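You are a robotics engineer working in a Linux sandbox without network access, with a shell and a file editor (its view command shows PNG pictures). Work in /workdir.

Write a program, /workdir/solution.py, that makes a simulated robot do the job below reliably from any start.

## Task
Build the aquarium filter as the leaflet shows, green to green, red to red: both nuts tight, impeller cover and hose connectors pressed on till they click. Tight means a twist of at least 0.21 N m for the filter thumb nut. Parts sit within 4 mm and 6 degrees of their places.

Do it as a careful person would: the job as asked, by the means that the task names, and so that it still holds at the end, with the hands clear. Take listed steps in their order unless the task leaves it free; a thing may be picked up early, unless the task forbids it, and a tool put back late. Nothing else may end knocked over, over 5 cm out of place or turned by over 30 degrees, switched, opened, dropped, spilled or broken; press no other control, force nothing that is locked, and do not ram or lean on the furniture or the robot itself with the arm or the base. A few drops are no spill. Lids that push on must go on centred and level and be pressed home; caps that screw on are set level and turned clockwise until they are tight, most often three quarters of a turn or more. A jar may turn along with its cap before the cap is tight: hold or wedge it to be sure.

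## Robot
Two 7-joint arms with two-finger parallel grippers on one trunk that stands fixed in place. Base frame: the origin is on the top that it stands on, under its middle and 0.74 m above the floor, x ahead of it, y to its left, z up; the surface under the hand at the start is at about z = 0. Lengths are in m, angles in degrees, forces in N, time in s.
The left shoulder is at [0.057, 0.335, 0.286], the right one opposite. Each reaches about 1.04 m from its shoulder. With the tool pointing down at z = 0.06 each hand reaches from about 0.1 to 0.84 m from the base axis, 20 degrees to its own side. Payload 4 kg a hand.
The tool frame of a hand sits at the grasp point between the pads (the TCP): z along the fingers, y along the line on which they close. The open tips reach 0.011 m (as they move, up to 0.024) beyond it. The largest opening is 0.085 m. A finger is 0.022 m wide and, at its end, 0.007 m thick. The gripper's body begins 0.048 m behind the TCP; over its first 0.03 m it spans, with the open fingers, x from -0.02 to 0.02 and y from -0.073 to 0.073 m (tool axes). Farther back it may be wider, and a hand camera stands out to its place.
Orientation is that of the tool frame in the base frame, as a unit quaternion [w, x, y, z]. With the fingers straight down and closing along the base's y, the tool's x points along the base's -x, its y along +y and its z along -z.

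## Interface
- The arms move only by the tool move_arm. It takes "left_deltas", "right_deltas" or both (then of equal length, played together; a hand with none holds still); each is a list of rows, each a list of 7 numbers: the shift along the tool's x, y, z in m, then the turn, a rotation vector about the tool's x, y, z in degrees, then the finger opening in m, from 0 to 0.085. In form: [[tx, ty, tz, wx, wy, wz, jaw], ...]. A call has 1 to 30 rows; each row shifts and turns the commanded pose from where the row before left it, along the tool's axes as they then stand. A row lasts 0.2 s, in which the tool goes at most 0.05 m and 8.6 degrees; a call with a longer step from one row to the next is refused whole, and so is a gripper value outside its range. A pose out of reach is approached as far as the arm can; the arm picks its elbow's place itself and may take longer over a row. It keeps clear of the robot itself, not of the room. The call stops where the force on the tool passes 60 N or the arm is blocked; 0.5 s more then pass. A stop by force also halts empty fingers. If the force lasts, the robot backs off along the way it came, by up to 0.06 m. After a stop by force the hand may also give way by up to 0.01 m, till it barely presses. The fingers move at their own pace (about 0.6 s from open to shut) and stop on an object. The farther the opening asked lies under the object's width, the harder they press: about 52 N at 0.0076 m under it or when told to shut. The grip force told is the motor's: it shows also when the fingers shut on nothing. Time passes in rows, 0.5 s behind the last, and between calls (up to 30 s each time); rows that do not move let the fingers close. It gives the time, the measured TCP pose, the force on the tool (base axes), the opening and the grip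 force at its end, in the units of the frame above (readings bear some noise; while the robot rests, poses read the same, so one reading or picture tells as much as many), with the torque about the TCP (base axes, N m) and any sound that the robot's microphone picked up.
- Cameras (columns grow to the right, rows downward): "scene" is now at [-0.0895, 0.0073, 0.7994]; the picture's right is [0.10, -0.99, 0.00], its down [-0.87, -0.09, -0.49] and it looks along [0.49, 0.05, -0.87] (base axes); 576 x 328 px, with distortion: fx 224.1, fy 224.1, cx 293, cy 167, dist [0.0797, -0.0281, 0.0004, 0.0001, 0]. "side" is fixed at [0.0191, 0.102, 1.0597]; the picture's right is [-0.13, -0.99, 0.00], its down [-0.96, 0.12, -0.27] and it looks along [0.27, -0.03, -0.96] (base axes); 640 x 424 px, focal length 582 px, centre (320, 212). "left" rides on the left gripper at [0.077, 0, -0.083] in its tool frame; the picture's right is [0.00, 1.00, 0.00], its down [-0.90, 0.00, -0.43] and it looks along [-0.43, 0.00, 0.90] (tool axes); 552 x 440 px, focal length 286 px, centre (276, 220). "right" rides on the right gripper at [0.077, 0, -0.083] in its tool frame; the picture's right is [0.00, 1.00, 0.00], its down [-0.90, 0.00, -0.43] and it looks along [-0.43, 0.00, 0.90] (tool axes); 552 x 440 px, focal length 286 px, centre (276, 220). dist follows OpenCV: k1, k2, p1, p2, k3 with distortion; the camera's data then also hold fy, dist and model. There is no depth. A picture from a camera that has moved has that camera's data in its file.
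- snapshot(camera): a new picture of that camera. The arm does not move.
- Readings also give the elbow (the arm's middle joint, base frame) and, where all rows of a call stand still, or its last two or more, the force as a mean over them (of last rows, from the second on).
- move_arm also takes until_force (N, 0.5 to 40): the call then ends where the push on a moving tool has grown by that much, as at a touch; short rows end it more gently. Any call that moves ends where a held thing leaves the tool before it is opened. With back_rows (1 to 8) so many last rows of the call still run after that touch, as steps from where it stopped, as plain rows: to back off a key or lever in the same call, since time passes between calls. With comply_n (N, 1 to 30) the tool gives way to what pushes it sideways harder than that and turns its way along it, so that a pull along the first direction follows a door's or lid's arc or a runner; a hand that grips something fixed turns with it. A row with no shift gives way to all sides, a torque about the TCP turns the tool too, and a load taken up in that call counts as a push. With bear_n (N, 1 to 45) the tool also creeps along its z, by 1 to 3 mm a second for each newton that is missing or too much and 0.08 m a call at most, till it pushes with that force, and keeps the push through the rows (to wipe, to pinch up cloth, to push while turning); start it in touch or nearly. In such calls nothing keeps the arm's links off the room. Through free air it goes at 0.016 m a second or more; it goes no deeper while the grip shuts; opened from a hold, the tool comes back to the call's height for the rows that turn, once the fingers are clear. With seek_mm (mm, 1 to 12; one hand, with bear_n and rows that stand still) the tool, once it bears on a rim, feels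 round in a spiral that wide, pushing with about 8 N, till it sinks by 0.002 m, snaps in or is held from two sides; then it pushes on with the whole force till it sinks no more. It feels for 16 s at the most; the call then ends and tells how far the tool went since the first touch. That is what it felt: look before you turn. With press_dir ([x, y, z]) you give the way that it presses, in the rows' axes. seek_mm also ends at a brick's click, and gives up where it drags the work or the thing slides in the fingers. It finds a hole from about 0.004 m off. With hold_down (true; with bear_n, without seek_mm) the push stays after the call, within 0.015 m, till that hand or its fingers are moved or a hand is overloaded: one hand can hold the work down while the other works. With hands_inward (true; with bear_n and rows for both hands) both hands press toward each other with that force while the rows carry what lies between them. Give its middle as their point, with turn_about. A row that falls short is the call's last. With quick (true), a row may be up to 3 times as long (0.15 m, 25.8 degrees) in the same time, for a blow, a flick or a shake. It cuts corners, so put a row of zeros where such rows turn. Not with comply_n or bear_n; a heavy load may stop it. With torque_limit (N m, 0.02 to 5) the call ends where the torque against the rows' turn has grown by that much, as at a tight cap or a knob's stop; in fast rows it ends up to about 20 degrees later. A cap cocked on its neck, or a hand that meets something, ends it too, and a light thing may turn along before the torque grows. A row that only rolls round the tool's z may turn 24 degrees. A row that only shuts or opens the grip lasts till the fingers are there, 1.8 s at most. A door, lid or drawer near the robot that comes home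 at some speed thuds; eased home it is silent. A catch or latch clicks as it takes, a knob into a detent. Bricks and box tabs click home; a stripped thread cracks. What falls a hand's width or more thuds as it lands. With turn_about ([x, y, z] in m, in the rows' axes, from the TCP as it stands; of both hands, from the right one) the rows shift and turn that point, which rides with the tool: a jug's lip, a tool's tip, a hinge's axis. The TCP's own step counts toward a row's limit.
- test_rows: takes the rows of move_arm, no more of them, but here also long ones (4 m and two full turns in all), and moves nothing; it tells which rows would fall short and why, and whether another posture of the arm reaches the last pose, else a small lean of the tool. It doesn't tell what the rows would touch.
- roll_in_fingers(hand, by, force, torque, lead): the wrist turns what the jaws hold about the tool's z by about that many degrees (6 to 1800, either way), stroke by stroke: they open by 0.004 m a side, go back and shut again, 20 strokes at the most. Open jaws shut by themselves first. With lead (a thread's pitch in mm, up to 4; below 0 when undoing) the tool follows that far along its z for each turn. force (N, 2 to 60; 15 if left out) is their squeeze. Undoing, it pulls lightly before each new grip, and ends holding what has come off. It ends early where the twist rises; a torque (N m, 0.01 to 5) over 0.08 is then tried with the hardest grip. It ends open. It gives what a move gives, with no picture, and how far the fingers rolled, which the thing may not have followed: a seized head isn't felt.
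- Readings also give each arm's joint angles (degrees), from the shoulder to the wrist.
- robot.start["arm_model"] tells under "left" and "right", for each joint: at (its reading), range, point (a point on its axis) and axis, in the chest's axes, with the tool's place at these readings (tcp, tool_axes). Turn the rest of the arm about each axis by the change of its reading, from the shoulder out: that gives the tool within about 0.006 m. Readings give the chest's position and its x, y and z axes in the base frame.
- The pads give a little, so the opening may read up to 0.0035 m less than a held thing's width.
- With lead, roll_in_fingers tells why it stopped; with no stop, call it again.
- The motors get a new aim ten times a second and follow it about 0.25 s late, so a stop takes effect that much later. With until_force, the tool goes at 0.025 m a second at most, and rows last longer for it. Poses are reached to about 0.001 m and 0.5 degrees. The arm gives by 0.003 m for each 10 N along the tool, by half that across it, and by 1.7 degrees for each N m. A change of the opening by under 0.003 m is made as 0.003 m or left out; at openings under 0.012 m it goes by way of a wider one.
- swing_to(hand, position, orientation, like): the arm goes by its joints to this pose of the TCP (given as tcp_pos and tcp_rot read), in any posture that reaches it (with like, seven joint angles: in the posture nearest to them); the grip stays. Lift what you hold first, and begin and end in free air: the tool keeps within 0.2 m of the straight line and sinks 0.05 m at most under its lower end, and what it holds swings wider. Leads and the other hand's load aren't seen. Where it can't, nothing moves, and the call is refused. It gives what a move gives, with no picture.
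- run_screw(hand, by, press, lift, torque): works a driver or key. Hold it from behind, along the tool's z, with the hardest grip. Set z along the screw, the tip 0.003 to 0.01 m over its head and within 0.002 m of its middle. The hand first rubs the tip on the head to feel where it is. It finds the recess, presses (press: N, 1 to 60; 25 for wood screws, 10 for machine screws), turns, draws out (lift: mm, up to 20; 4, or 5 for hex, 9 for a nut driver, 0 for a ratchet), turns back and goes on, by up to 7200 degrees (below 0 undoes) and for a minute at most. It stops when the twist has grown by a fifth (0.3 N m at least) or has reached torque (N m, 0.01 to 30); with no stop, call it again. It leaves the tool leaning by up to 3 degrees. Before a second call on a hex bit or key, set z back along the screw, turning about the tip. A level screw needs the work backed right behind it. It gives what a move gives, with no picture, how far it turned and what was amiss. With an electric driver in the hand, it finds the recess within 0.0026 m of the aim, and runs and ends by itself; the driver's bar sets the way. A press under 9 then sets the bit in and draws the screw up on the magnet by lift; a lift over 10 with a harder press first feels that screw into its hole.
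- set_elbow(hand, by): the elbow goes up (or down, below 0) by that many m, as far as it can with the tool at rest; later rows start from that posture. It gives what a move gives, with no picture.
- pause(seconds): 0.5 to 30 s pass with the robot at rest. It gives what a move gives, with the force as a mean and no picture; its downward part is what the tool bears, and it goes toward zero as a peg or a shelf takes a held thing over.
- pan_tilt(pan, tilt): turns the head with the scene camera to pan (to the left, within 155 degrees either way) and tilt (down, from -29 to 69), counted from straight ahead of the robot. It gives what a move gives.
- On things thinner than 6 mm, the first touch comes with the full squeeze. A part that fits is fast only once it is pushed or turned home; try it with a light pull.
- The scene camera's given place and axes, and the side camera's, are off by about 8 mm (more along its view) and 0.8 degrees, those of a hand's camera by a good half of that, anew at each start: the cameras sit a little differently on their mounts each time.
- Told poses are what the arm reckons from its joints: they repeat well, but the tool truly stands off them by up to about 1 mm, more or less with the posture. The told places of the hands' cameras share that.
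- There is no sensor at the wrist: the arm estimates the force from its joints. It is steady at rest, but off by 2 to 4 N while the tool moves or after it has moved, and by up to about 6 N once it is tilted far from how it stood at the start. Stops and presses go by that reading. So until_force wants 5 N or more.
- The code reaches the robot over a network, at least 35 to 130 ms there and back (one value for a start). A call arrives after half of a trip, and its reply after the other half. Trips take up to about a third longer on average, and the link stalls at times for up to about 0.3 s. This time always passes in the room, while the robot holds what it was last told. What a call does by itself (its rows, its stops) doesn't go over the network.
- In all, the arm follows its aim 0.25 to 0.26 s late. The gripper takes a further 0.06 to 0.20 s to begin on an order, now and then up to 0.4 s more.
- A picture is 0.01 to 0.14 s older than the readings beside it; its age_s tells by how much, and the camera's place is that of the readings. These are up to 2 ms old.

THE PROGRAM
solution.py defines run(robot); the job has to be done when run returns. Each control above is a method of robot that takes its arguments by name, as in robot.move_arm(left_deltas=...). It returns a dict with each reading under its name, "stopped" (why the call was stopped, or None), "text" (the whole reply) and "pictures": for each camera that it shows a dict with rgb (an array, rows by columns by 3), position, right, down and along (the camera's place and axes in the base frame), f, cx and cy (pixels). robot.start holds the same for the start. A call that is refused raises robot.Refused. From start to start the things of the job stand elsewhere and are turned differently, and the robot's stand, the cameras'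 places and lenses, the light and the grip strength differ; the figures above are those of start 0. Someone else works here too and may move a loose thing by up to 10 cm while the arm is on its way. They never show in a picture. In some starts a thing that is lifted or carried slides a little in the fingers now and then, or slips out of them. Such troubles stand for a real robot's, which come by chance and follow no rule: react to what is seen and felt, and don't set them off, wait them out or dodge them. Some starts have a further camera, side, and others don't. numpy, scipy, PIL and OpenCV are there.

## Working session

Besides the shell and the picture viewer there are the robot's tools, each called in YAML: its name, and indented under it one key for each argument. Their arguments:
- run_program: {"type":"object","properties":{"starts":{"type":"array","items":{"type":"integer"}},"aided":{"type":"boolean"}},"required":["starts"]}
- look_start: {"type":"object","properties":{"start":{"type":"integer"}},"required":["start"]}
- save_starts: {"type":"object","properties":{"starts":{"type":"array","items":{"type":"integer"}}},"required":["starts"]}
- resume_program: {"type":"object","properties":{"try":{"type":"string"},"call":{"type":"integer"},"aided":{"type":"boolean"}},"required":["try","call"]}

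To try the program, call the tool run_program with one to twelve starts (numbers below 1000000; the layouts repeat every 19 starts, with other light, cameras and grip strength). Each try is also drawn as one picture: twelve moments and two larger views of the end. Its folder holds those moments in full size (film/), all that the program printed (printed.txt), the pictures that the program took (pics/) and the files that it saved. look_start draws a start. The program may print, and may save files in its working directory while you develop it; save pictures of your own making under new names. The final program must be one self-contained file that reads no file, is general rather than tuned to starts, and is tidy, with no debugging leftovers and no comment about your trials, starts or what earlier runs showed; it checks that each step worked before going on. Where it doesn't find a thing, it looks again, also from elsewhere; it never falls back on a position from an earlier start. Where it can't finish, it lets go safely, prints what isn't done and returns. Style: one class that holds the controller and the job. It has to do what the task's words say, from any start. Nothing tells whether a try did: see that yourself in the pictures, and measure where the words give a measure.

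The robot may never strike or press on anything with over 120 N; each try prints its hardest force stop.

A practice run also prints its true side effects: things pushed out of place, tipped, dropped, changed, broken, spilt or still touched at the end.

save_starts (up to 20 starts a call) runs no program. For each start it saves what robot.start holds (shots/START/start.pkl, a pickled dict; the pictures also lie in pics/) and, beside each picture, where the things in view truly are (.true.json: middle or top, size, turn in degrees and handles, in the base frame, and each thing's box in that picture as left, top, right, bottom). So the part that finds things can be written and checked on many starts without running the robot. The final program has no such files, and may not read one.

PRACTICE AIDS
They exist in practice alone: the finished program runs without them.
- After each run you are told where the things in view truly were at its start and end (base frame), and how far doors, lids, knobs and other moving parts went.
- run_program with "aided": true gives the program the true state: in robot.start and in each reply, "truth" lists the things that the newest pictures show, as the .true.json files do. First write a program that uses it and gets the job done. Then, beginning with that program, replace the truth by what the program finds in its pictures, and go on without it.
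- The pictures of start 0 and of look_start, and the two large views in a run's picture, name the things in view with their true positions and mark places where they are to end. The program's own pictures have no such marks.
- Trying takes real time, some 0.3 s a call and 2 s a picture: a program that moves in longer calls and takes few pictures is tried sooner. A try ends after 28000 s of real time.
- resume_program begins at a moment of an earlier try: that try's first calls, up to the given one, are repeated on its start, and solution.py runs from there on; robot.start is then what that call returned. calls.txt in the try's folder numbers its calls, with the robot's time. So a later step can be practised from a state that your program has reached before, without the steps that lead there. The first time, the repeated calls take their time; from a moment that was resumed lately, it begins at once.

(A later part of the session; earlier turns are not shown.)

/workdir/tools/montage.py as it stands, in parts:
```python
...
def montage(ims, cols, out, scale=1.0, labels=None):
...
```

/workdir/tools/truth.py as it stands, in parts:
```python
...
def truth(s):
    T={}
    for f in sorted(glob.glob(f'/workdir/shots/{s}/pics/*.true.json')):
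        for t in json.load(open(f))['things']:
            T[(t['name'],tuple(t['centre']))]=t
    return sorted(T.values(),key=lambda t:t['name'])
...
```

```bash
cd /workdir && cat src/b_models.py src/c_fit.py src/e_arm.py
```

```text
EDGE_CONTRAST = 8.0
EDGE_NOISE = 1.0
ELBOW_SWINGS = np.arange(-80, 81, 10)
DOWN = pose(rotation=np.diag([-1.0, 1.0, -1.0]))


def fingertip(gap):
    """How far the fingertips reach beyond the TCP at an opening."""
    return math.sqrt(0.0575 ** 2 - (gap / 2 - 0.0057) ** 2) - 0.033


CASE = shape(block((-118, -100), 45, (0, 70)), block((100, 118), 45, (0, 70)),
             block(100, (-45, -41), (0, 70)), block(100, (41, 45), (0, 70)), block(100, 41, (0, 3), drawn=False),
             block((41, 100), 41, (3, 58)), drum((58, 68), 19.5, 71), ring(68, 16.5, 71),
             drum((70, 102), 3, -110), drum((70, 102), 3, 110), drum((102, 120), 4, -110), drum((102, 120), 4, 110),
             *[block((x - 1.5, x + 1.5), y, (3, 68)) for x in (-55, -47, -2, 6) for y in ((-41, -37), (37, 41))], step=3)
LID = shape(block(118, 45, (0, 36)), block(22, 6, (36, 56)), *[s for x in (-58, 58) for s in
            (drum((36, 48), 7, x), ring(36.5, 18, x), ring(48, 4, x))], ring(36, 3.75, -110), ring(36, 3.75, 110), step=3)
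FOAM = shape(block(19.5, 39.5, (0, 90)), step=3)
CARBON = shape(block(15, 39.5, (0, 90)), step=3)
GRID = shape(block(2, 40, (0, 90)), step=3)
STAND = shape(block(65, 48, (0, 5)), drum((5, 26), 10, 45), ring(26, 7, 45),
              *[block((x - 1.5, x + 1.5), 35, (5, 26)) for x in (-54.5, -45.5, -9.5, -0.5)], step=3)
COVER = shape(drum((0, 21), 22), drum((21, 33), 7.5), ring(33, 5))
NUT = shape(drum((0, 17), 13.3), ring(17, 3.7), step=1.5)
IMPELLER = shape(drum((0, 26), 6.5), drum((26, 28), 14), drum((28, 43), 4.5),
                 *[block(14.5, 1, (28, 43), turn(Z, a)) for a in (0, 60, 120)], step=1.5)
CONNECTOR = shape(drum((0, 24), 12), ring(0, 7.5), drum((24, 30), 6.5), *[drum((z, z + 6), (7.6, 6.3)) for z in (30, 36, 42)], step=1.5)


def gripper(gap):
    tip, side = fingertip(gap) / MM, gap / 2 / MM
    solids = []
    for s in (-1, 1):
        solids += [block(11, sorted((s * side, s * (side + 7))), (tip - 37.5, tip)),
                   block(14, sorted((s * side, s * (side + 26))), (tip - 62, tip - 36), drawn=False),
                   block(20, sorted((s * min(side, 10), s * 73)), (-100, tip - 58), drawn=False)]
    return shape(*solids, block(32, 42, (-140, -64), drawn=False), step=2)


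# ---------------------------------------------------------------- fitting shapes to pictures

def project(view, points):
    local = carry(inverse(view.frame), points)
    depth = np.maximum(local[..., 2:], 1e-4)
    return local[..., :2] / depth * view.focal + view.centre


def sample(image, pixels, outside=0.0):
    """Bilinear values of an image at an array of (column, row) places."""
    flat = pixels.reshape(-1, pixels.shape[-2], 2).astype(np.float32)
    values = cv2.remap(image, flat, None, cv2.INTER_LINEAR, borderValue=(outside,) * 3)
    return values.reshape(pixels.shape[:-1] + image.shape[2:])


def probe(form, frame, view, hiders, reach):
    """Looks across each visible edge of a posed shape for edges in the picture.

    Gives how far (pixels) each edge point moves across its edge for a twist of the shape in its own
    frame, and for each half pixel up to the reach the weight and exact offset of a picture edge.
    """
    edges = edges_from(form, carry(inverse(frame), view.frame[:3, 3]))
    points = carry(frame, edges[:, 0])
    pixels = project(view, points)
    shown = ((pixels > 4) & (pixels < 2 * view.centre - 4)).all(1)
    for other, place in hiders:
        if shown.any():
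            back = inverse(place)
            shown[shown] = ~hidden(other, carry(back, points[shown]), carry(back, view.frame[:3, 3]), 0.5 * MM)
    if not shown.any():
        return None
    edges, pixels = edges[shown], pixels[shown]
    to_camera = inverse(view.frame) @ frame
    local = carry(to_camera, edges[:, 0])
    lens = np.concatenate([np.broadcast_to(np.eye(2), (len(local), 2, 2)), -local[:, :2, None] / local[:, 2:, None]], 2)
    lens = lens * view.focal / local[:, 2:, None] @ to_camera[:3, :3]
    along = (lens @ np.cross(edges[:, 1], edges[:, 2])[..., None])[..., 0]
    length = np.linalg.norm(along, axis=1, keepdims=True) + 1e-9
    along /= length
    across = along[:, ::-1] * (1, -1)
    shift = np.einsum('ni,nij->nj', across, lens)
    offsets = np.arange(-reach - 1, reach + 1.1, 0.5)
    line = pixels[:, None] + offsets[:, None] * across[:, None]
    profile = sum(sample(view.image, line + step * along[:, None]) for step in (-1, 0, 1)) / 3
    slope = np.linalg.norm(profile[:, 2:] - profile[:, :-2], axis=2)
    before, here, after = slope[:, :-2], slope[:, 1:-1], slope[:, 2:]
    peak = (here > before) & (here >= after)
    exact = offsets[2:-2] + np.where(peak, 0.25 * (before - after) / np.minimum(before + after - 2 * here, -1e-6), 0)
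    return Record(moves=np.c_[shift, np.cross(edges[:, 0], shift)], offset=exact, edges=edges, pixels=pixels,
                  weight=peak * here ** 2 / (here ** 2 + EDGE_CONTRAST ** 2),
                  share=np.minimum(1, length[:, 0] * form.step / 3))


def search(moves, probed, reach):
    """Step, in units of its own spread, that lays the most edge points on picture edges."""
    rng = np.random.default_rng(0)
    pick = rng.permutation(len(moves))[:400]
    moves, share, weight = moves[pick], probed.share[pick], probed.weight[pick].astype(np.float32)
    count, rows = moves.shape[1], np.arange(len(moves))
    steps, size = rng.normal(size=(3000, count)), 1.0
    for blur in (2.0, 1.4, 1.0, 0.7):
        bell = np.exp(-0.5 * (np.arange(-8, 9) / 2 / blur) ** 2)
        padded = np.pad(weight, ((0, 0), (8, 8)))
        field = np.max([value * padded[:, k:k + weight.shape[1]] for k, value in enumerate(bell)], 0)
        field[:, [0, -1]] = field.mean()
        bins = np.clip(np.rint(2 * (steps @ moves.T + reach)).astype(int), 0, field.shape[1] - 1)
        score = field[rows, bins] @ share / share.sum() - 0.004 * (steps ** 2).sum(1)
        best, size = steps[np.argsort(-score)[:20]], size * 0.4
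        steps = np.r_[best, np.repeat(best, 50, 0) + rng.normal(size=(1000, count)) * size]
    return best[0]


def settle(moves, probed, so_far, widths):
    """Least squares step to the nearest picture edges, and how well each edge point then agrees."""
    step = np.zeros(moves.shape[1])
    for width in widths:
        near = probed.weight * np.exp(-0.5 * ((probed.offset - (moves @ step)[:, None]) / width) ** 2)
        total = near.sum(1)
        weight = probed.share * total / (total + 0.15) / EDGE_NOISE ** 2
        aim = (near * probed.offset).sum(1) / (total + 1e-9)
        grip = (moves.T * weight) @ moves + np.eye(len(step))
        step = np.linalg.solve(grip, moves.T @ (weight * aim) - so_far)
    return step, near.max(1), grip


def merge(probes):
    return Record(**{key: np.concatenate([getattr(one, key) for one in probes])
                     for key in ('moves', 'offset', 'weight', 'share')})


def fit(form, frame, views, freedom, hiders=lambda view: view.hiders, reach=12):
    """Moves a shape onto its edges in the views.

    The rows of freedom are the twists, in the shape's frame, that it may make, each as large as it is unsure.
    Gives the pose, the share of the edges that agree, and how many edge points were in view.
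    """
    so_far, found = np.zeros(len(freedom)), Record(frame=frame, score=0.0, count=0)
    for widths in ([None] if reach > 3 else []) + [(1.5, 1.2, 1.0), (1.0, 0.8, 0.7, 0.7)]:
        placed = frame @ nudge(so_far @ freedom)
        probes = [probe(form, placed, view, hiders(view), 4 if widths else reach) for view in views]
        if not any(probes):
            return found
        probed = merge([one for one in probes if one])
        moves = probed.moves @ freedom.T
        if widths is None:
            so_far = so_far + search(moves, probed, reach)
        else:
            step, agree, grip = settle(moves, probed, so_far, widths)
            so_far = so_far + step
    return Record(frame=frame @ nudge(so_far @ freedom), score=agree @ probed.share / probed.share.sum(),
                  count=probed.share.sum(), doubt=freedom.T @ np.linalg.inv(grip) @ freedom)


def loose(frame, shift, spin, lift=0.0, tip=0.0):
    """Freedom of a thing on a level top: shift and lift in m, spin and tip in degrees."""
    sizes = np.array([shift, shift, lift, *np.radians([tip, tip, spin])])
    return (np.kron(np.eye(2), frame[:3, :3]) * sizes[:, None])[sizes > 0]


# ---------------------------------------------------------------- arm kinematics

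def spins(axis, degrees):
    """Rotation matrices about one axis for an array of angles."""
    cross = np.cross(np.eye(3), axis)
    radians = np.radians(degrees)[..., None, None]
    return np.eye(3) + np.sin(radians) * cross + (1 - np.cos(radians)) * (cross @ cross)


def arm_chain(model, chest):
    """The told arm model, stretched out to zero joint angles."""
    back, axes, points = np.eye(4), [], []
    for axis, point, reading in zip(model['axis'], model['point'], model['at']):
        axes.append(back[:3, :3] @ axis / np.linalg.norm(axis))
        points.append(carry(back, np.add(point, chest)))
        back = pose(*points[-1]) @ turn(axes[-1], -reading) @ pose(*-points[-1]) @ back
    tool = back @ pose(*np.add(model['tcp'], chest), np.transpose(model['tool_axes']))
    return Record(axes=np.array(axes), points=np.array(points), tool=tool, limits=np.array(model['range']))


def forward(chain, joints):
    """Tool poses and the places of the joints for an array of joint angles."""
    rotation = np.eye(3)
    places = [np.broadcast_to(chain.points[0], joints.shape[:-1] + (3,))]
    for k, link in enumerate(np.diff(np.r_[chain.points, [chain.tool[:3, 3]]], axis=0)):
        rotation = rotation @ spins(chain.axes[k], joints[..., k])
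        places.append(places[-1] + rotation @ link)
    tools = np.zeros(joints.shape[:-1] + (4, 4))
    tools[..., :3, :3], tools[..., :3, 3], tools[..., 3, 3] = rotation @ chain.tool[:3, :3], places[-1], 1
    return tools, np.stack(places[:-1], -2)


def postures(chain, tools):
    """Joint angles for each tool pose, each swing of the elbow and both bends of the wrist.

    Also gives how many degrees each posture keeps from the joints' limits (below zero: out of reach).
    """
    tools = np.asarray(tools)[:, None]
    shoulder = np.r_[chain.points[0, :2], chain.points[1, 2]]
    upper, lower, hand = np.diff(np.r_[chain.points[1::2, 2], chain.tool[2, 3]])
    swing, bend = np.radians(np.tile(ELBOW_SWINGS, 2))[:, None], np.repeat((1, -1), len(ELBOW_SWINGS))
    aim = tools[..., :3, 3] + 0 * swing
    for _ in range(3):
        line = aim - hand * tools[..., :3, 2] - shoulder
        reach = np.linalg.norm(line, axis=-1, keepdims=True)
        unit = line / reach
        side = np.cross(unit, Z)
        side /= np.linalg.norm(side, axis=-1, keepdims=True) + 1e-9
        lean = np.clip((upper ** 2 + reach ** 2 - lower ** 2) / (2 * upper * reach), -1, 1)
        elbow = lean * unit + np.sqrt(1 - lean ** 2) * (np.cos(swing) * np.cross(side, unit) + np.sin(swing) * side)
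        rotation, joints = np.eye(3), []
        for k, way, sign in ((0, elbow, 1), (2, line - upper * elbow, 1), (4, tools[..., :3, 2], bend)):
            way = (way[..., None, :] @ rotation)[..., 0, :]
            fall = np.cross(chain.axes[k + 1], Z)
            joints.append(np.degrees(np.arctan2(sign * (way @ np.cross(chain.axes[k], fall)), sign * (way @ fall))))
            joints.append(sign * np.degrees(np.arctan2(np.hypot(way[..., 0], way[..., 1]), way[..., 2])))
            rotation = rotation @ spins(chain.axes[k], joints[-2]) @ spins(chain.axes[k + 1], joints[-1])
        way = (tools[..., None, :3, 0] @ rotation)[..., 0, :]
        joints.append(np.degrees(np.arctan2(way @ np.cross(chain.axes[6], chain.tool[:3, 0]), way @ chain.tool[:3, 0])))
        joints = np.stack(joints, -1)
        miss = tools[..., :3, 3] - forward(chain, joints)[0][..., :3, 3]
        aim = aim + miss
    room = np.minimum(joints - chain.limits[:, 0], chain.limits[:, 1] - joints)
    room[..., 3] = np.minimum(room[..., 3], joints[..., 3] - 20)
    return joints, np.where(np.linalg.norm(miss, axis=-1) < 0.01, room.min(-1), -1)
```

```bash
cd /workdir && cat tools/build.py tools/lib.py tools/truth.py tools/geo1.py dev/collect.py
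```

```text
import glob,sys
src=''.join(open(f).read() for f in sorted(glob.glob('/workdir/src/[a-y]_*.py')))
if len(sys.argv)>1:
    for f in sys.argv[1:]: src+='\n\n'+open(f).read()
else: src+=open('/workdir/src/z_run.py').read()
open('/workdir/solution.py','w').write(src); compile(src,'solution.py','exec'); print(len(src.splitlines()),'lines')
import glob,os,sys,pickle,json
sys.path.insert(0,'/workdir/tools')
from montage import montage
SRC=''.join(open(f).read() for f in sorted(glob.glob('/workdir/src/[a-y]_*.py')))
open('/workdir/tools/core.py','w').write(SRC)
from core import *
import core
def draw(view,items,scale=2,crop=None,gain=1.3,hiders=True):
    im=np.clip(view.image[...,::-1],0,255)/255.; im=(255*im**(1/gain)).astype(np.uint8)
    pts=[]
    for form,frame in items:
        p=probe(form,frame,view,view.hiders if hiders else [],2)
        if p is not None: pts.append((p.pixels,(p.weight*(np.abs(p.offset)<0.8)).max(1)))
    x0,y0,x1,y1=0,0,im.shape[1],im.shape[0]
    if crop and pts:
        a=np.concatenate([p for p,_ in pts]); c=(a.min(0)+a.max(0))/2; h=max(a.max(0)-a.min(0))/2+12
        x0,y0=c-h; scale=crop/(2*h); size=(crop,crop)
    else: size=(int(x1*scale),int(y1*scale))
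    im=cv2.warpAffine(im,np.array([[scale,0,-x0*scale],[0,scale,-y0*scale]]),size,flags=cv2.INTER_CUBIC)
    for p,w in pts:
        for q,k in zip(p,w): cv2.circle(im,tuple(np.rint((q-[x0,y0])*scale*16).astype(int)),16,(0,255,0) if k>0.4 else (255,0,255),-1,cv2.LINE_AA,4)
    return im
import json,glob
def truth(s):
    T={}
    for f in sorted(glob.glob(f'/workdir/shots/{s}/pics/*.true.json')):
        for t in json.load(open(f))['things']:
            T[(t['name'],tuple(t['centre']))]=t
    return sorted(T.values(),key=lambda t:t['name'])
if __name__=='__main__':
    import collections
    by=collections.defaultdict(list)
    for s in range(19):
        for t in truth(s): by[t['name']].append((s,t))
    for n,l in by.items():
        print(n,l[0][1]['size'],[k for k in l[0][1] if k not in('name','centre','size','yaw','tilt','foot_top_z','box')])
        print('  ','; '.join(f"{s}:({t['centre'][0]:.3f},{t['centre'][1]:.3f},{t['centre'][2]:.3f}) {t['yaw']:.0f}/{t['tilt']}" for s,t in l))
        print('   sizes',set(tuple(t['size']) for s,t in l))
from lib import *
V0=pickle.load(open('/workdir/tools/geo0.pkl','rb'))
MOUNT=pose(0.077,0,-0.083,np.array([[0,1,0],[-0.903,0,-0.4297],[-0.4297,0,0.903]]).T)
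V={}
for n,v in V0.items():
    told=pose(*v['t'],v['R']); tool=told@inverse(MOUNT)
    V[n]=Record(name=n,image=v['img'][...,::-1].astype(np.float32).copy(),frame=pose(*v['tc'],v['Rc']),focal=v['f'],centre=np.array([275.5,219.5]),tool=tool,hiders=[(gripper(0.085),tool)])
def at(x,y,yaw,z=0): return pose(x,y,z)@turn(Z,yaw)
def faces(form,frames,views,quiet=False):
    """least squares offsets of each face; each view has own small pose error"""
    rows=[];keys={}
    for vi,(v,frame) in enumerate(zip(views,frames)):
        p=probe(form,frame,v,v.hiders,4)
        if p is None: continue
        for i in range(len(p.moves)):
            P,n1,n2=p.edges[i]; d={}
            for n in (n1,n2):
                key=None
                for si,s in enumerate(form.solids):
                    if not s.drawn: continue
                    l=carry(inverse(s.frame),P); ln=n@s.frame[:3,:3]
                    if s.radii is None:
                        if (np.abs(np.abs(l)-s.half)<1e-6).sum()>=2 and (np.abs(l)<s.half+1e-6).all():
                            k=np.argmax(np.abs(ln))
                            if abs(l[k]*np.sign(ln[k])-s.half[k])<1e-6 and abs(ln[k])>0.999: key=(si,'xyz'[k]+('+' if ln[k]>0 else '-'),round((l[k]+(s.frame[:3,3]@s.frame[:3,:3])[k])*1e3,1)); sg=np.sign(ln[k]); break
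                    else:
                        r=np.interp(l[2],[-s.half[2]-1e-9,s.half[2]+1e-9],s.radii)
                        if abs(np.hypot(*l[:2])-r)<1e-6 and abs(l[2])<s.half[2]+1e-6:
                            if abs(ln[2])>0.9: key=(si,'z+' if ln[2]>0 else 'z-',round(P[2]*1e3,1)); sg=np.sign(ln[2])
                            elif abs(ln[:2]@l[:2])>r*0.9:
                                key=(si,'r',round(s.half[0]*1e3,1)); sg=1
                                if abs(s.frame[0,3])>1e-4: d[keys.setdefault((si,'cx',round(s.frame[0,3]*1e3,1)),len(keys))]=p.moves[i,0]*1e-3
                            break
                if key: d[keys.setdefault(key,len(keys))]=sg*(p.moves[i,:3]@n)*1e-3
            rows.append((vi,d,p.moves[i],p.offset[i],p.weight[i],p.share[i]))
    K=len(keys); M=np.zeros((len(rows),K+6*len(views)))
    for i,(vi,d,m,*_) in enumerate(rows):
        for k,x in d.items(): M[i,k]=x*2
        M[i,K+6*vi:K+6*vi+6]=m*[3e-4,3e-4,3e-4,7e-4,7e-4,7e-4]
    pr=Record(offset=np.array([r[3] for r in rows]),weight=np.array([r[4] for r in rows]),share=np.array([r[5] for r in rows]))
    st,ag,g=settle(M,pr,0,[2,2,1.5,1.5,1.2,1,1,0.8,0.8]); sd=np.sqrt(np.diag(np.linalg.inv(g)))
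    out={}
    for k,i in sorted(keys.items()):
        if sd[i]<0.3: out.setdefault(k[0],[]).append(f'{k[1]} {k[2]}>{k[2]+2*st[i]:.1f}')
    for s,l in out.items(): print('   ',s,', '.join(l))
def study(name,form,frame,names,freedom=None,show=None):
    views=[V[n] for n in names.split()]
    f=fit(form,frame,views,loose(frame,0.002,2,0.0005) if freedom is None else freedom)
    print(name,np.round(f.frame[:3,3]*1e3,1),round(heading(f.frame[:3,0]),2),'tilt',round(angle(f.frame[:3,2],Z),1),'score',round(f.score,2))
    faces(form,[f.frame]*len(views),views)
    return [draw(V[n],[(form,f.frame)],crop=480) for n in (show or names).split()[:2]]
if __name__=='__main__':
    ims=[]
    ims+=study('case',CASE,at(.309,.071,-89),'r_c4 r_c6 case_top case_r case_l case_front case_side r_c0 r_c1 r_c2 r_c3 r_c5 r_c7')
    ims+=study('lid',LID,at(.44,-.038,100),'r_l0 lid r_l1 r_l2 r_c0 case_r r_c5 r_c6 r_p2')
    ims+=study('cover',COVER,at(.247,-.112,0),'r_p1 cover nut r_p0 case_r r_c1 case_front')[:1]
    ims+=study('nut',NUT,at(.262,-.269,0),'r_p5 r_p1 r_p0 r_p3 r_p4')[:1]
    ims+=study('imp',IMPELLER,at(.166,.185,176),'l_i0 l_s0 imp stand l_s1 l_c0 l_c1 l_f0')
    T=at(.367,-.205,-158,0.011)@turn(Y,101)@pose(z=-0.024)
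    ims+=study('green',CONNECTOR,T,'r_p3 r_p4 green lid r_p2 r_p0 case_r',loose(T,0.002,2,0.001,2))
    ims+=study('blue',FOAM,at(.441,.169,-152),'l_f1 foams l_f0 a l_c0')[:1]
    ims+=study('carbon',CARBON,at(.456,.374,159),'carbon l_f1 l_f0 a foams')[:1]
    ims+=study('stand',STAND,at(.272,.311,-102),'l_s0 l_s1 stand l_s2 l_f0 l_c0 l_c1')
    T=at(.282,.359,-102,0.005)
    ims+=study('grid',GRID,T,'l_s2 l_s0 l_s1 stand l_f0',loose(T,0.002,2,0.001,2))
    montage(ims,4,'/workdir/view/a.png')
import pickle, time
def run(robot):
    R={'r':robot.start}; log=[]
    ch={h:arm_chain(robot.start['arm_model'][h],robot.start['chest position']) for h in('left','right')}
    def tool(h):
        q=R['r'][h+'_tcp_rot']; return pose(*R['r'][h+'_tcp_pos'],Rotation.from_quat([*q[1:],q[0]]).as_matrix())
    def glide(h,T):
        a=tool(h); tw=twist_of(inverse(a)@T); n=max(1,math.ceil(max(np.linalg.norm(tw[:3])/0.045,np.linalg.norm(tw[3:])/0.14))); rows=[]
        for i in range(n):
            rows.append([*map(float,nudge(tw*i/n)[:3,:3].T@tw[:3]/n),*map(float,np.degrees(tw[3:])/n),0.085])
        R['r']=robot.move_arm(**{h+'_deltas':rows})
    def swing(h,T):
        J,room=postures(ch[h],[T]); cost=np.abs(np.tile(ELBOW_SWINGS,2)-(10 if h=='right' else -10))*0.3+np.maximum(0,20-room[0])*3+(room[0]<3)*1000
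        k=np.argmin(cost)
        if cost[k]>900: print('no posture',h,T[:3,3]); return False
        q=Rotation.from_matrix(T[:3,:3]).as_quat(); q0=np.array(R['r'][h+'_joint angles']); t0=R['r']['time']
        try: R['r']=robot.swing_to(hand=h,position=T[:3,3].tolist(),orientation=[float(q[3]),*map(float,q[:3])],like=J[0,k].tolist())
        except robot.Refused as e: print('refused',h,T[:3,3],e); return False
        q1=np.array(R['r'][h+'_joint angles'])
        pass
        return True
    def snap(h,tag):
        p=robot.snapshot(camera=h)['pictures'][h]; p=dict(p); p['rgb']=cv2.imencode('.png',p['rgb'])[1]
        log.append(dict(hand=h,tag=tag,pic=p,reading={k:v for k,v in R['r'].items() if k not in('pictures','truth')}))
    case=[t for t in robot.start['truth'] if t['name']=='filter case'][0]
    C=pose(*case['centre'][:2])@turn(Z,case['yaw'])
    for h in ch: glide(h,pose(z=0.4-tool(h)[2,3])@tool(h))
    def park(h): swing(h,pose(0.3,0.6 if h=='left' else -0.6,0.45)@DOWN)
    park('left')
    for h,s in (('right',-1),('left',1)):
        for x,y,yaw in ((0.38,0.6,0),(0.38,0.35,0),(0.38,0.1,0),(0.24,0.1,180),(0.29,0.35,180),(0.24,0.6,180)):
            if swing(h,pose(x,s*y,0.4)@turn(Z,yaw)@turn(Y,8)@DOWN): snap(h,'survey')
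        for yaw in (90,0,-90,180):
            if swing(h,C@turn(Z,yaw)@pose(0.02 if yaw%180 else 0.045,0,0.22 if yaw%180 else 0.26)@DOWN): snap(h,'calib')
        glide(h,pose(z=0.36-tool(h)[2,3])@tool(h))
        park(h)
    pickle.dump(dict(log=log,start={k:v for k,v in robot.start.items() if k!='pictures'}),open('log.pkl','wb'))
```

View /workdir/start0/pics/000_side.png

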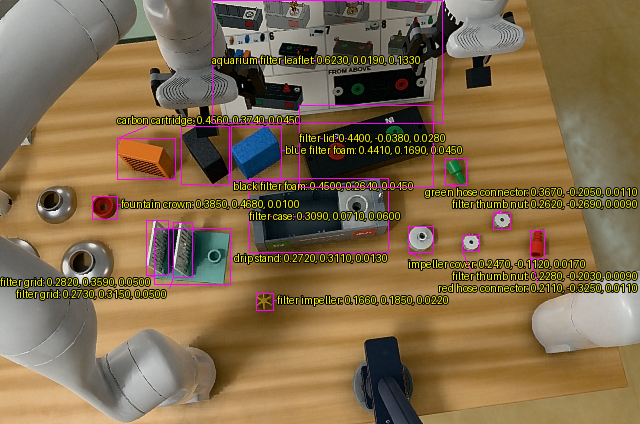

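```bash
cd /workdir && python -c "
import sys; sys.path.insert(0,'tools')
from truth import truth
for t in truth(0): print({k:v for k,v in t.items() if k!='box'})
" && cat tools/montage.py && ls runs/004_start0 runs/004_start0/pics | head -60
```

```text
{'name': 'aquarium filter leaflet', 'centre': [0.623, 0.019, 0.133], 'size': [0.42, 0.193, 0.265], 'yaw': -91.0, 'tilt': 0, 'foot_top_z': [0.0, 0.265]}
{'name': 'black filter foam', 'centre': [0.45, 0.264, 0.045], 'size': [0.039, 0.079, 0.09], 'yaw': -62.0, 'tilt': 0, 'foot_top_z': [0.0, 0.09]}
{'name': 'blue filter foam', 'centre': [0.441, 0.169, 0.045], 'size': [0.039, 0.079, 0.09], 'yaw': -152.0, 'tilt': 0, 'foot_top_z': [0.0, 0.09]}
{'name': 'carbon cartridge', 'centre': [0.456, 0.374, 0.045], 'size': [0.031, 0.079, 0.09], 'yaw': 159.0, 'tilt': 0, 'foot_top_z': [0.0, 0.09]}
{'name': 'drip stand', 'centre': [0.272, 0.311, 0.013], 'size': [0.13, 0.096, 0.026], 'yaw': -102.0, 'tilt': 0, 'foot_top_z': [0.0, 0.026]}
{'name': 'filter case', 'centre': [0.309, 0.071, 0.06], 'size': [0.238, 0.09, 0.12], 'yaw': -89.0, 'tilt': 0, 'foot_top_z': [0.0, 0.12]}
{'name': 'filter grid', 'centre': [0.282, 0.359, 0.05], 'size': [0.004, 0.08, 0.09], 'yaw': -102.0, 'tilt': 2, 'foot_top_z': [0.005, 0.095]}
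{'name': 'filter grid', 'centre': [0.273, 0.315, 0.05], 'size': [0.004, 0.08, 0.09], 'yaw': -102.0, 'tilt': 2, 'foot_top_z': [0.005, 0.095]}
{'name': 'filter impeller', 'centre': [0.166, 0.185, 0.022], 'size': [0.029, 0.029, 0.043], 'yaw': 176.0, 'tilt': 0, 'foot_top_z': [0.0, 0.043]}
{'name': 'filter lid', 'centre': [0.44, -0.038, 0.028], 'size': [0.238, 0.09, 0.056], 'yaw': 100.0, 'tilt': 0, 'foot_top_z': [0.0, 0.056]}
{'name': 'filter thumb nut', 'centre': [0.228, -0.203, 0.009], 'size': [0.028, 0.027, 0.017], 'yaw': 85.0, 'tilt': 0, 'foot_top_z': [0.0, 0.017]}
{'name': 'filter thumb nut', 'centre': [0.262, -0.269, 0.009], 'size': [0.028, 0.027, 0.017], 'yaw': -164.0, 'tilt': 0, 'foot_top_z': [0.0, 0.017]}
{'name': 'fountain crown', 'centre': [0.385, 0.468, 0.01], 'size': [0.04, 0.04, 0.02], 'yaw': -90.0, 'tilt': 0, 'foot_top_z': [0.0, 0.02]}
{'name': 'green hose connector', 'centre': [0.367, -0.205, 0.011], 'size': [0.024, 0.024, 0.048], 'yaw': -158.0, 'tilt': 101, 'foot_top_z': [-0.005, 0.028]}
{'name': 'impeller cover', 'centre': [0.247, -0.112, 0.017], 'size': [0.044, 0.044, 0.033], 'yaw': -145.0, 'tilt': 0, 'foot_top_z': [0.0, 0.033]}
{'name': 'red hose connector', 'centre': [0.211, -0.325, 0.011], 'size': [0.024, 0.024, 0.048], 'yaw': -21.0, 'tilt': 101, 'foot_top_z': [-0.005, 0.028]}
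import sys, cv2, numpy as np
def montage(ims, cols, out, scale=1.0, labels=None):
    ims=[cv2.imread(i) if isinstance(i,str) else i for i in ims]
    ims=[cv2.resize(i,None,fx=scale,fy=scale,interpolation=cv2.INTER_CUBIC if scale>1 else cv2.INTER_AREA) for i in ims]
    h=max(i.shape[0] for i in ims); w=max(i.shape[1] for i in ims)
    rows=(len(ims)+cols-1)//cols
    M=np.zeros((rows*h,cols*w,3),np.uint8)
    for k,i in enumerate(ims):
        if i.ndim==2: i=cv2.cvtColor(i,cv2.COLOR_GRAY2BGR)
        y,x=k//cols*h,k%cols*w
        M[y:y+i.shape[0],x:x+i.shape[1]]=i
        if labels: 
            cv2.putText(M,str(labels[k]),(x+4,y+16),0,0.5,(0,0,0),3)
            cv2.putText(M,str(labels[k]),(x+4,y+16),0,0.5,(0,255,255),1)
    cv2.imwrite(out,M)
if __name__=='__main__':
    import os
    montage(sys.argv[4:],int(sys.argv[2]),sys.argv[1],float(sys.argv[3]),[os.path.basename(p) for p in sys.argv[4:]])
runs/004_start0:
calls.txt
film
film.png
log.pkl
pics
printed.txt
solution.py

runs/004_start0/pics:
000_left.json
000_left.png
000_right.json
000_right.png
000_scene.json
000_scene.png
000_side.json
000_side.png
007_right.json
007_right.png
010_right.json
010_right.png
012_right.json
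012_right.png
015_right.json
015_right.png
017_right.json
017_right.png
020_right.json
020_right.png
023_right.json
023_right.png
026_right.json
026_right.png
029_right.json
029_right.png
031_right.json
031_right.png
037_left.json
037_left.png
040_left.json
040_left.png
042_left.json
042_left.png
045_left.json
045_left.png
047_left.json
047_left.png
050_left.json
050_left.png
052_left.json
052_left.png
055_left.json
055_left.png
057_left.json
057_left.png
060_left.json
060_left.png
```

```bash
cd /workdir && python tools/montage.py view/a.png 4 0.85 $(ls runs/004_start0/pics/0{07,10,12,15,17,20,23,26,37,40,42,45}_*.png)
```

```text
(no output)
```

View /workdir/view/a.png

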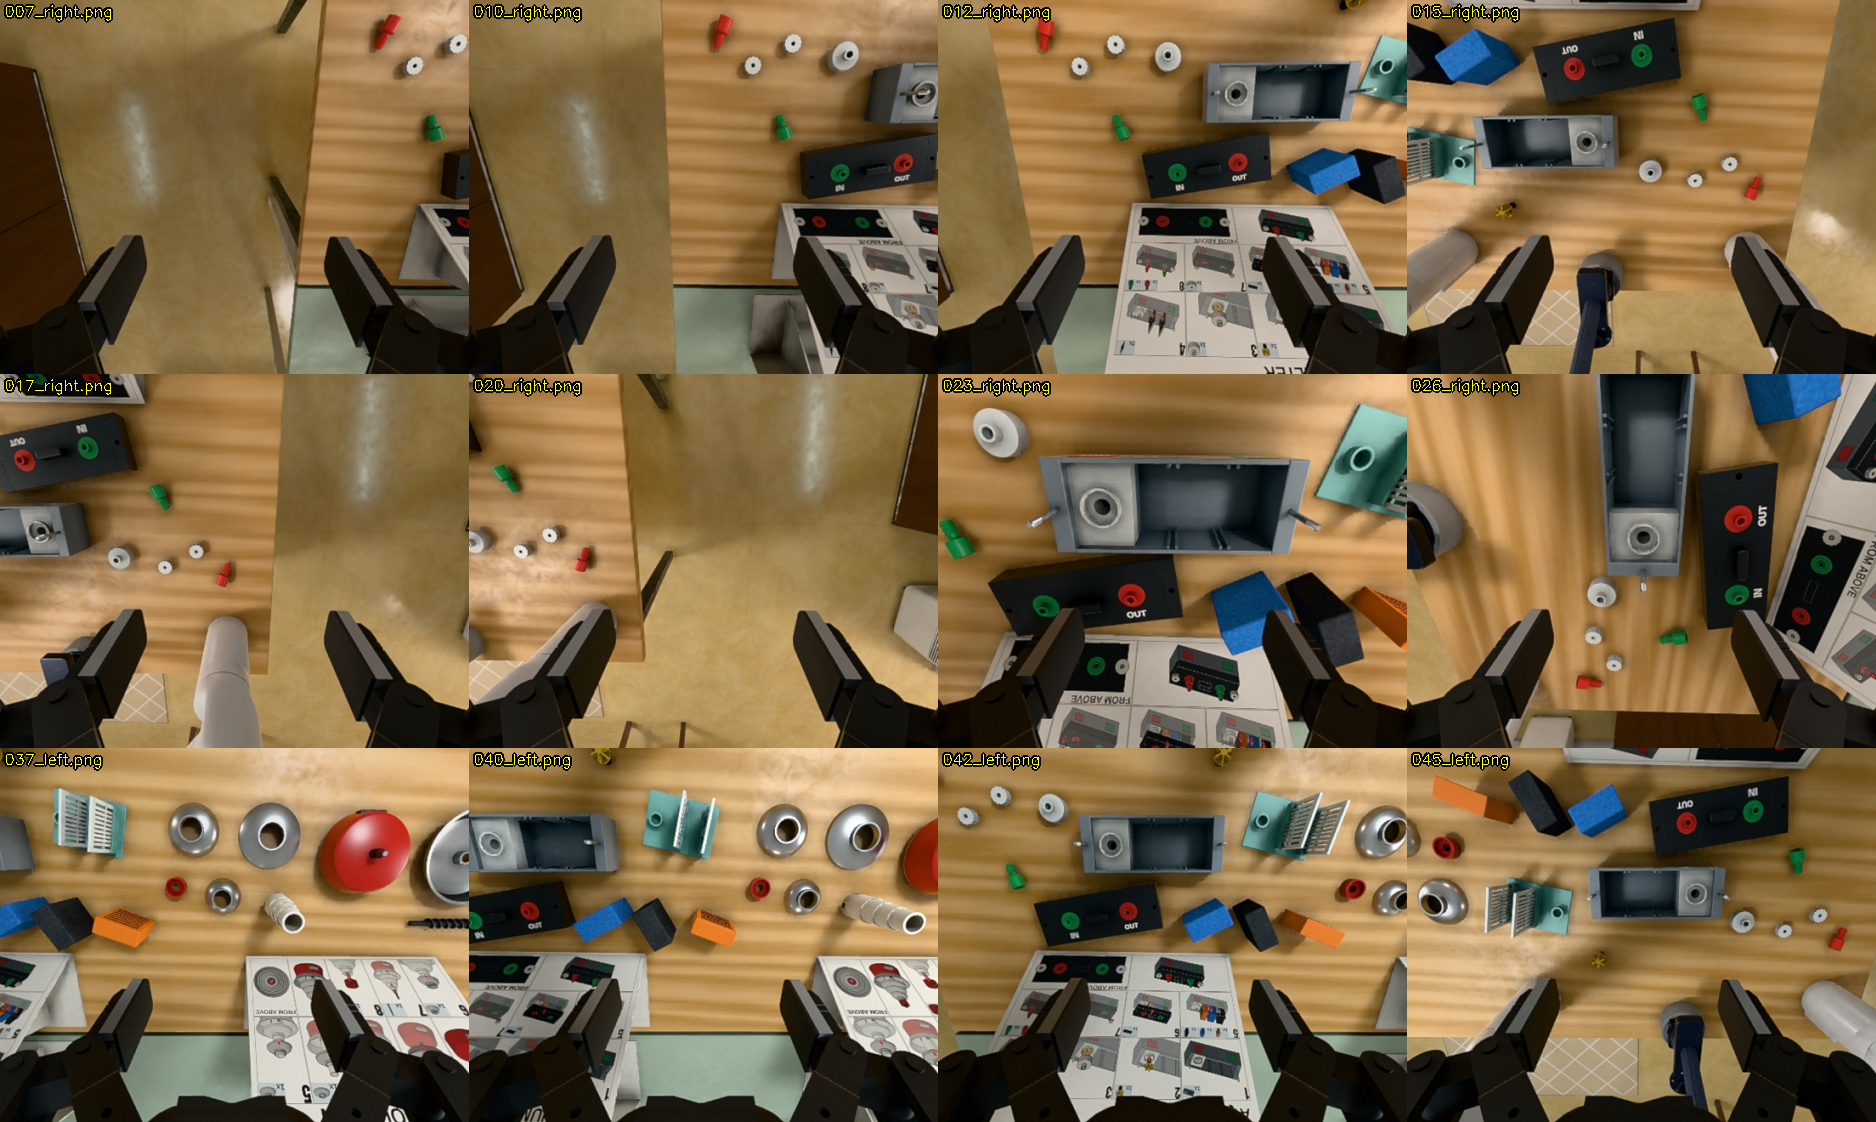

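```bash
cd /workdir && ls view runs/002_start0 runs/003_start0 | head -120; cat tools/explore_base.py | head -30
```

```text
runs/002_start0:
calls.txt
film
film.png
pics
printed.txt
solution.py
x_a.json
x_a.png
x_carbon.json
x_carbon.png
x_case_front.json
x_case_front.png
x_case_l.json
x_case_l.png
x_case_r.json
x_case_r.png
x_case_side.json
x_case_side.png
x_case_top.json
x_case_top.png
x_cover.json
x_cover.png
x_foams.json
x_foams.png
x_green.json
x_green.png
x_imp.json
x_imp.png
x_leaf0.json
x_leaf0.png
x_leaf1.json
x_leaf1.png
x_leaf2.json
x_leaf2.png
x_leaf3.json
x_leaf3.png
x_leaf4.json
x_leaf4.png
x_leaf5.json
x_leaf5.png
x_lid.json
x_lid.png
x_nut.json
x_nut.png
x_stand.json
x_stand.png

runs/003_start0:
calls.txt
film
film.png
pics
printed.txt
solution.py
x_l_c0.json
x_l_c0.png
x_l_c1.json
x_l_c1.png
x_l_f0.json
x_l_f0.png
x_l_f1.json
x_l_f1.png
x_l_g0.json
x_l_g0.png
x_l_g0y.json
x_l_g0y.png
x_l_g20y.json
x_l_g20y.png
x_l_g40y.json
x_l_g40y.png
x_l_g60y.json
x_l_g60y.png
x_l_g85y.json
x_l_g85y.png
x_l_i0.json
x_l_i0.png
x_l_leaf0.json
x_l_leaf0.png
x_l_leaf1.json
x_l_leaf1.png
x_l_s0.json
x_l_s0.png
x_l_s1.json
x_l_s1.png
x_l_s2.json
x_l_s2.png
x_r_c0.json
x_r_c0.png
x_r_c1.json
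x_r_c1.png
x_r_c2.json
x_r_c2.png
x_r_c3.json
x_r_c3.png
x_r_c4.json
x_r_c4.png
x_r_c5.json
x_r_c5.png
x_r_c6.json
x_r_c6.png
x_r_c7.json
x_r_c7.png
x_r_jaw0.json
x_r_jaw0.png
x_r_jaw20.json
x_r_jaw20.png
x_r_jaw40.json
x_r_jaw40.png
x_r_jaw60.json
x_r_jaw60.png
x_r_jaw85.json
x_r_jaw85.png
x_r_l0.json
x_r_l0.png
x_r_l1.json
x_r_l1.png
x_r_l2.json
x_r_l2.png
x_r_leaf0.json
import math, time, json, pickle
import numpy as np, cv2
from scipy.spatial.transform import Rotation as Rot, Slerp

def quatR(q): return Rot.from_quat([q[1],q[2],q[3],q[0]]).as_matrix()
def Rquat(R):
    q=Rot.from_matrix(R).as_quat(); return [float(q[3]),float(q[0]),float(q[1]),float(q[2])]
DOWN=np.array([[-1.,0,0],[0,1,0],[0,0,-1]])
def Rz(d): return Rot.from_euler('z',d,degrees=True).as_matrix()
def Ry(d): return Rot.from_euler('y',d,degrees=True).as_matrix()
def Rx(d): return Rot.from_euler('x',d,degrees=True).as_matrix()
def tool(yaw,pitch=0): return Rz(yaw)@Ry(pitch)@DOWN   # pitch>0: fingers point back toward camera side
CAM=np.array([0.077,0,-0.083])
class Ex:
    def __init__(s,robot):
        s.r=robot; s.last=robot.start; s.n=0
        s.p={h:np.array(robot.start[h+'_tcp_pos']) for h in('left','right')}
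        s.R={h:quatR(robot.start[h+'_tcp_rot']) for h in('left','right')}
        s.jaw={h:min(0.085,robot.start[h+'_finger_gap']) for h in('left','right')}
        s.truth={}
        s.take(robot.start)
    def take(s,o):
        s.last=o
        for t in o.get('truth',[]) or []:
            if isinstance(t,dict) and 'name' in t: pass
    def pose(s,h): return np.array(s.last[h+'_tcp_pos']),quatR(s.last[h+'_tcp_rot'])
    def rows(s,h,p,R,jaw=None,step=0.045,ang=8):
        p0,R0=s.p[h],s.R[h]
        if jaw is None: jaw=s.jaw[h]
        rv=Rot.from_matrix(R0.T@R).as_rotvec(degrees=True)
```

```bash
cd /workdir && python - <<'E'
import cv2,sys
sys.path.insert(0,'tools')
from montage import montage
montage([cv2.imread(f) for f in ['runs/003_start0/x_l_leaf0.png','runs/003_start0/x_l_leaf1.png','runs/003_start0/x_r_leaf0.png','runs/002_start0/x_leaf1.png']],2,'view/a.png',1.6)
E
```

```text
(no output)
```

View /workdir/view/a.png

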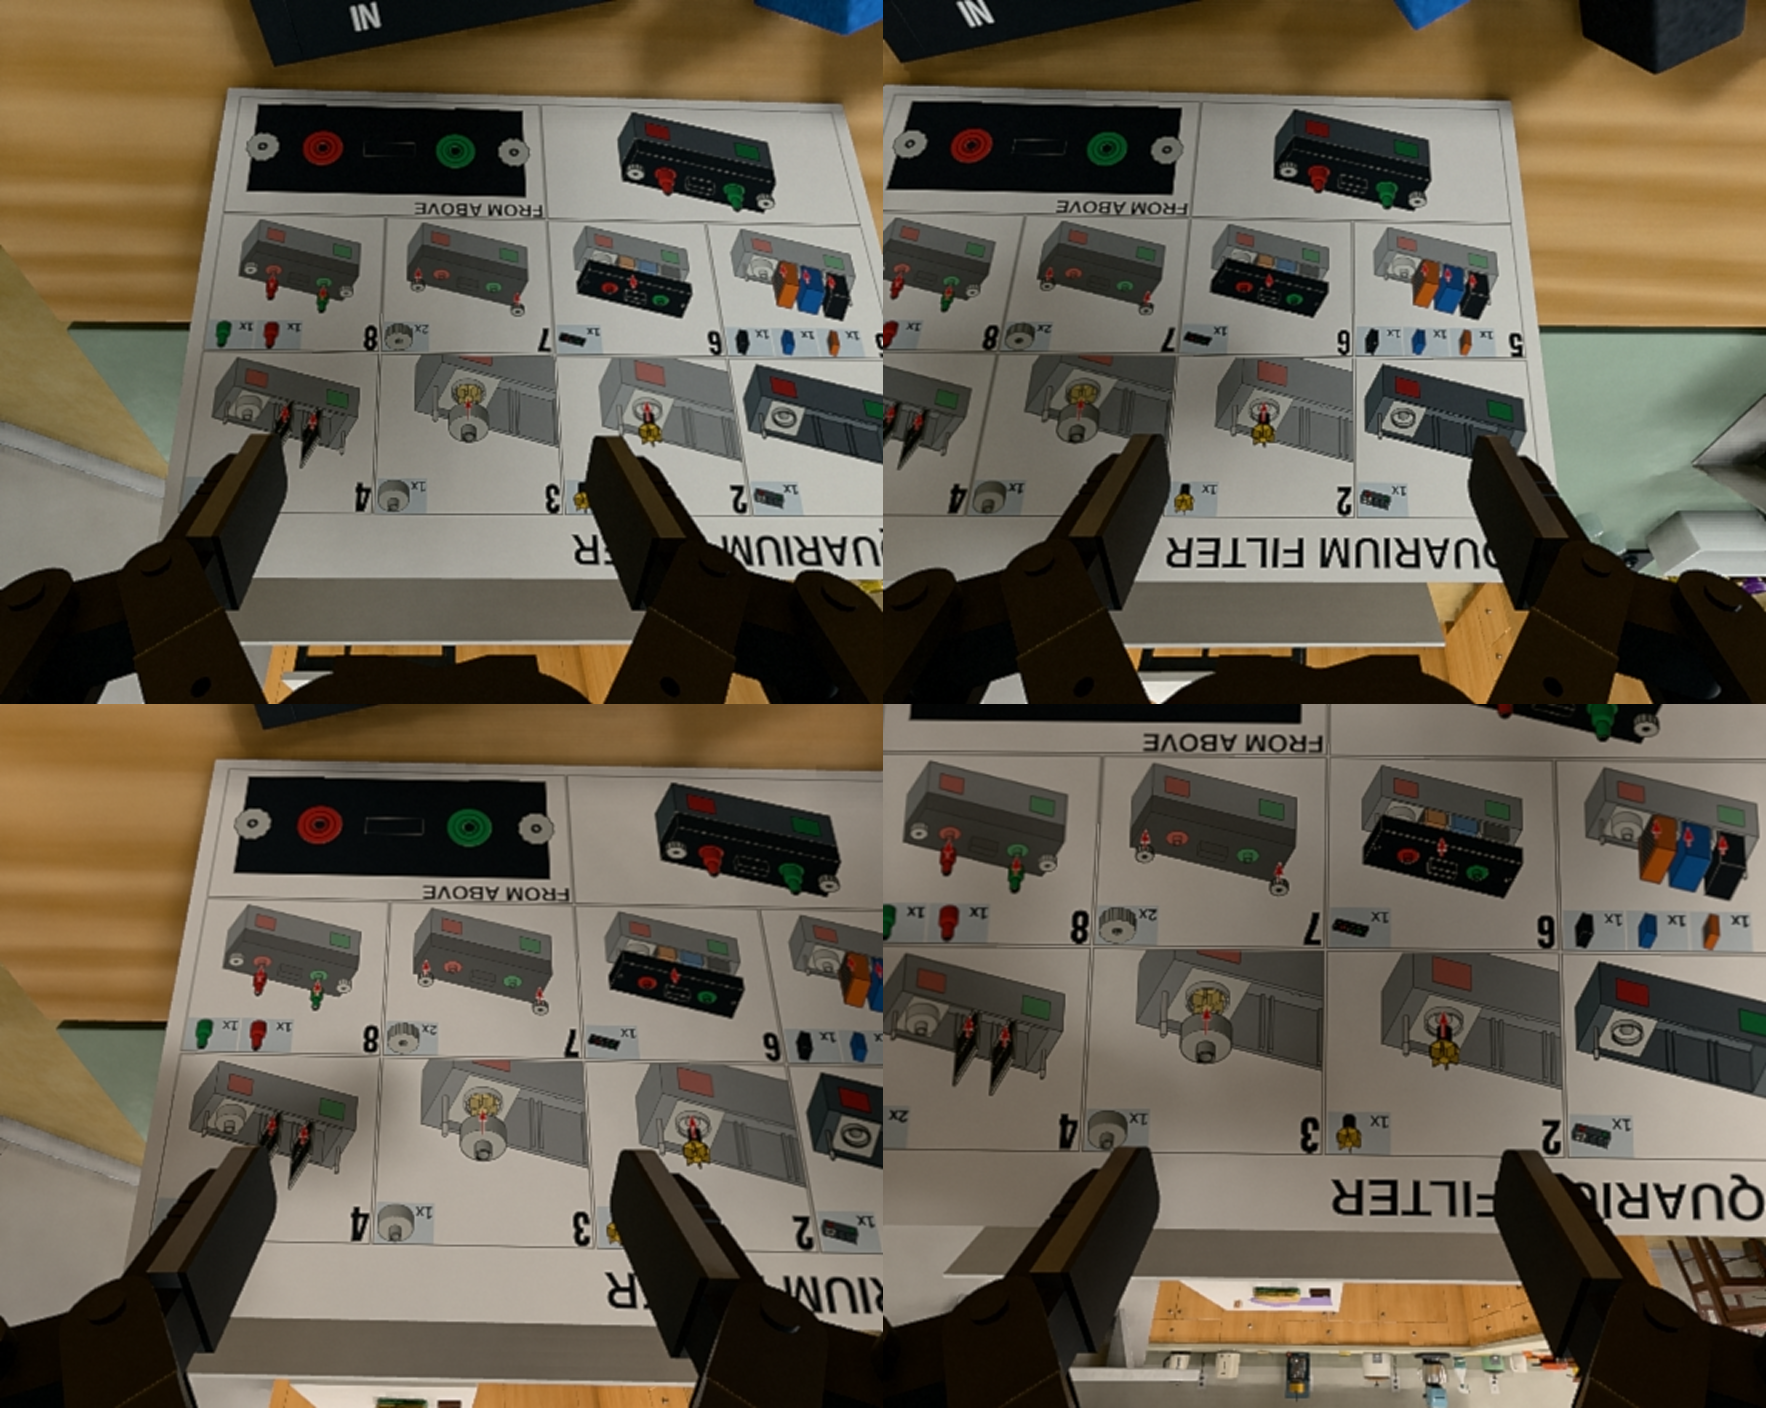

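```bash
cd /workdir && python - <<'E'
import cv2,sys
sys.path.insert(0,'tools')
from montage import montage
import numpy as np
ims=[]
for f in ['runs/003_start0/x_r_jaw85.png','runs/003_start0/x_r_jaw40.png','runs/003_start0/x_l_g85y.png','runs/003_start0/x_l_g20y.png']:
    im=cv2.imread(f)/255.; ims.append((255*im[240:,40:512]**0.55).astype(np.uint8))
montage(ims,2,'view/a.png',2)
E
```

```text
(no output)
```

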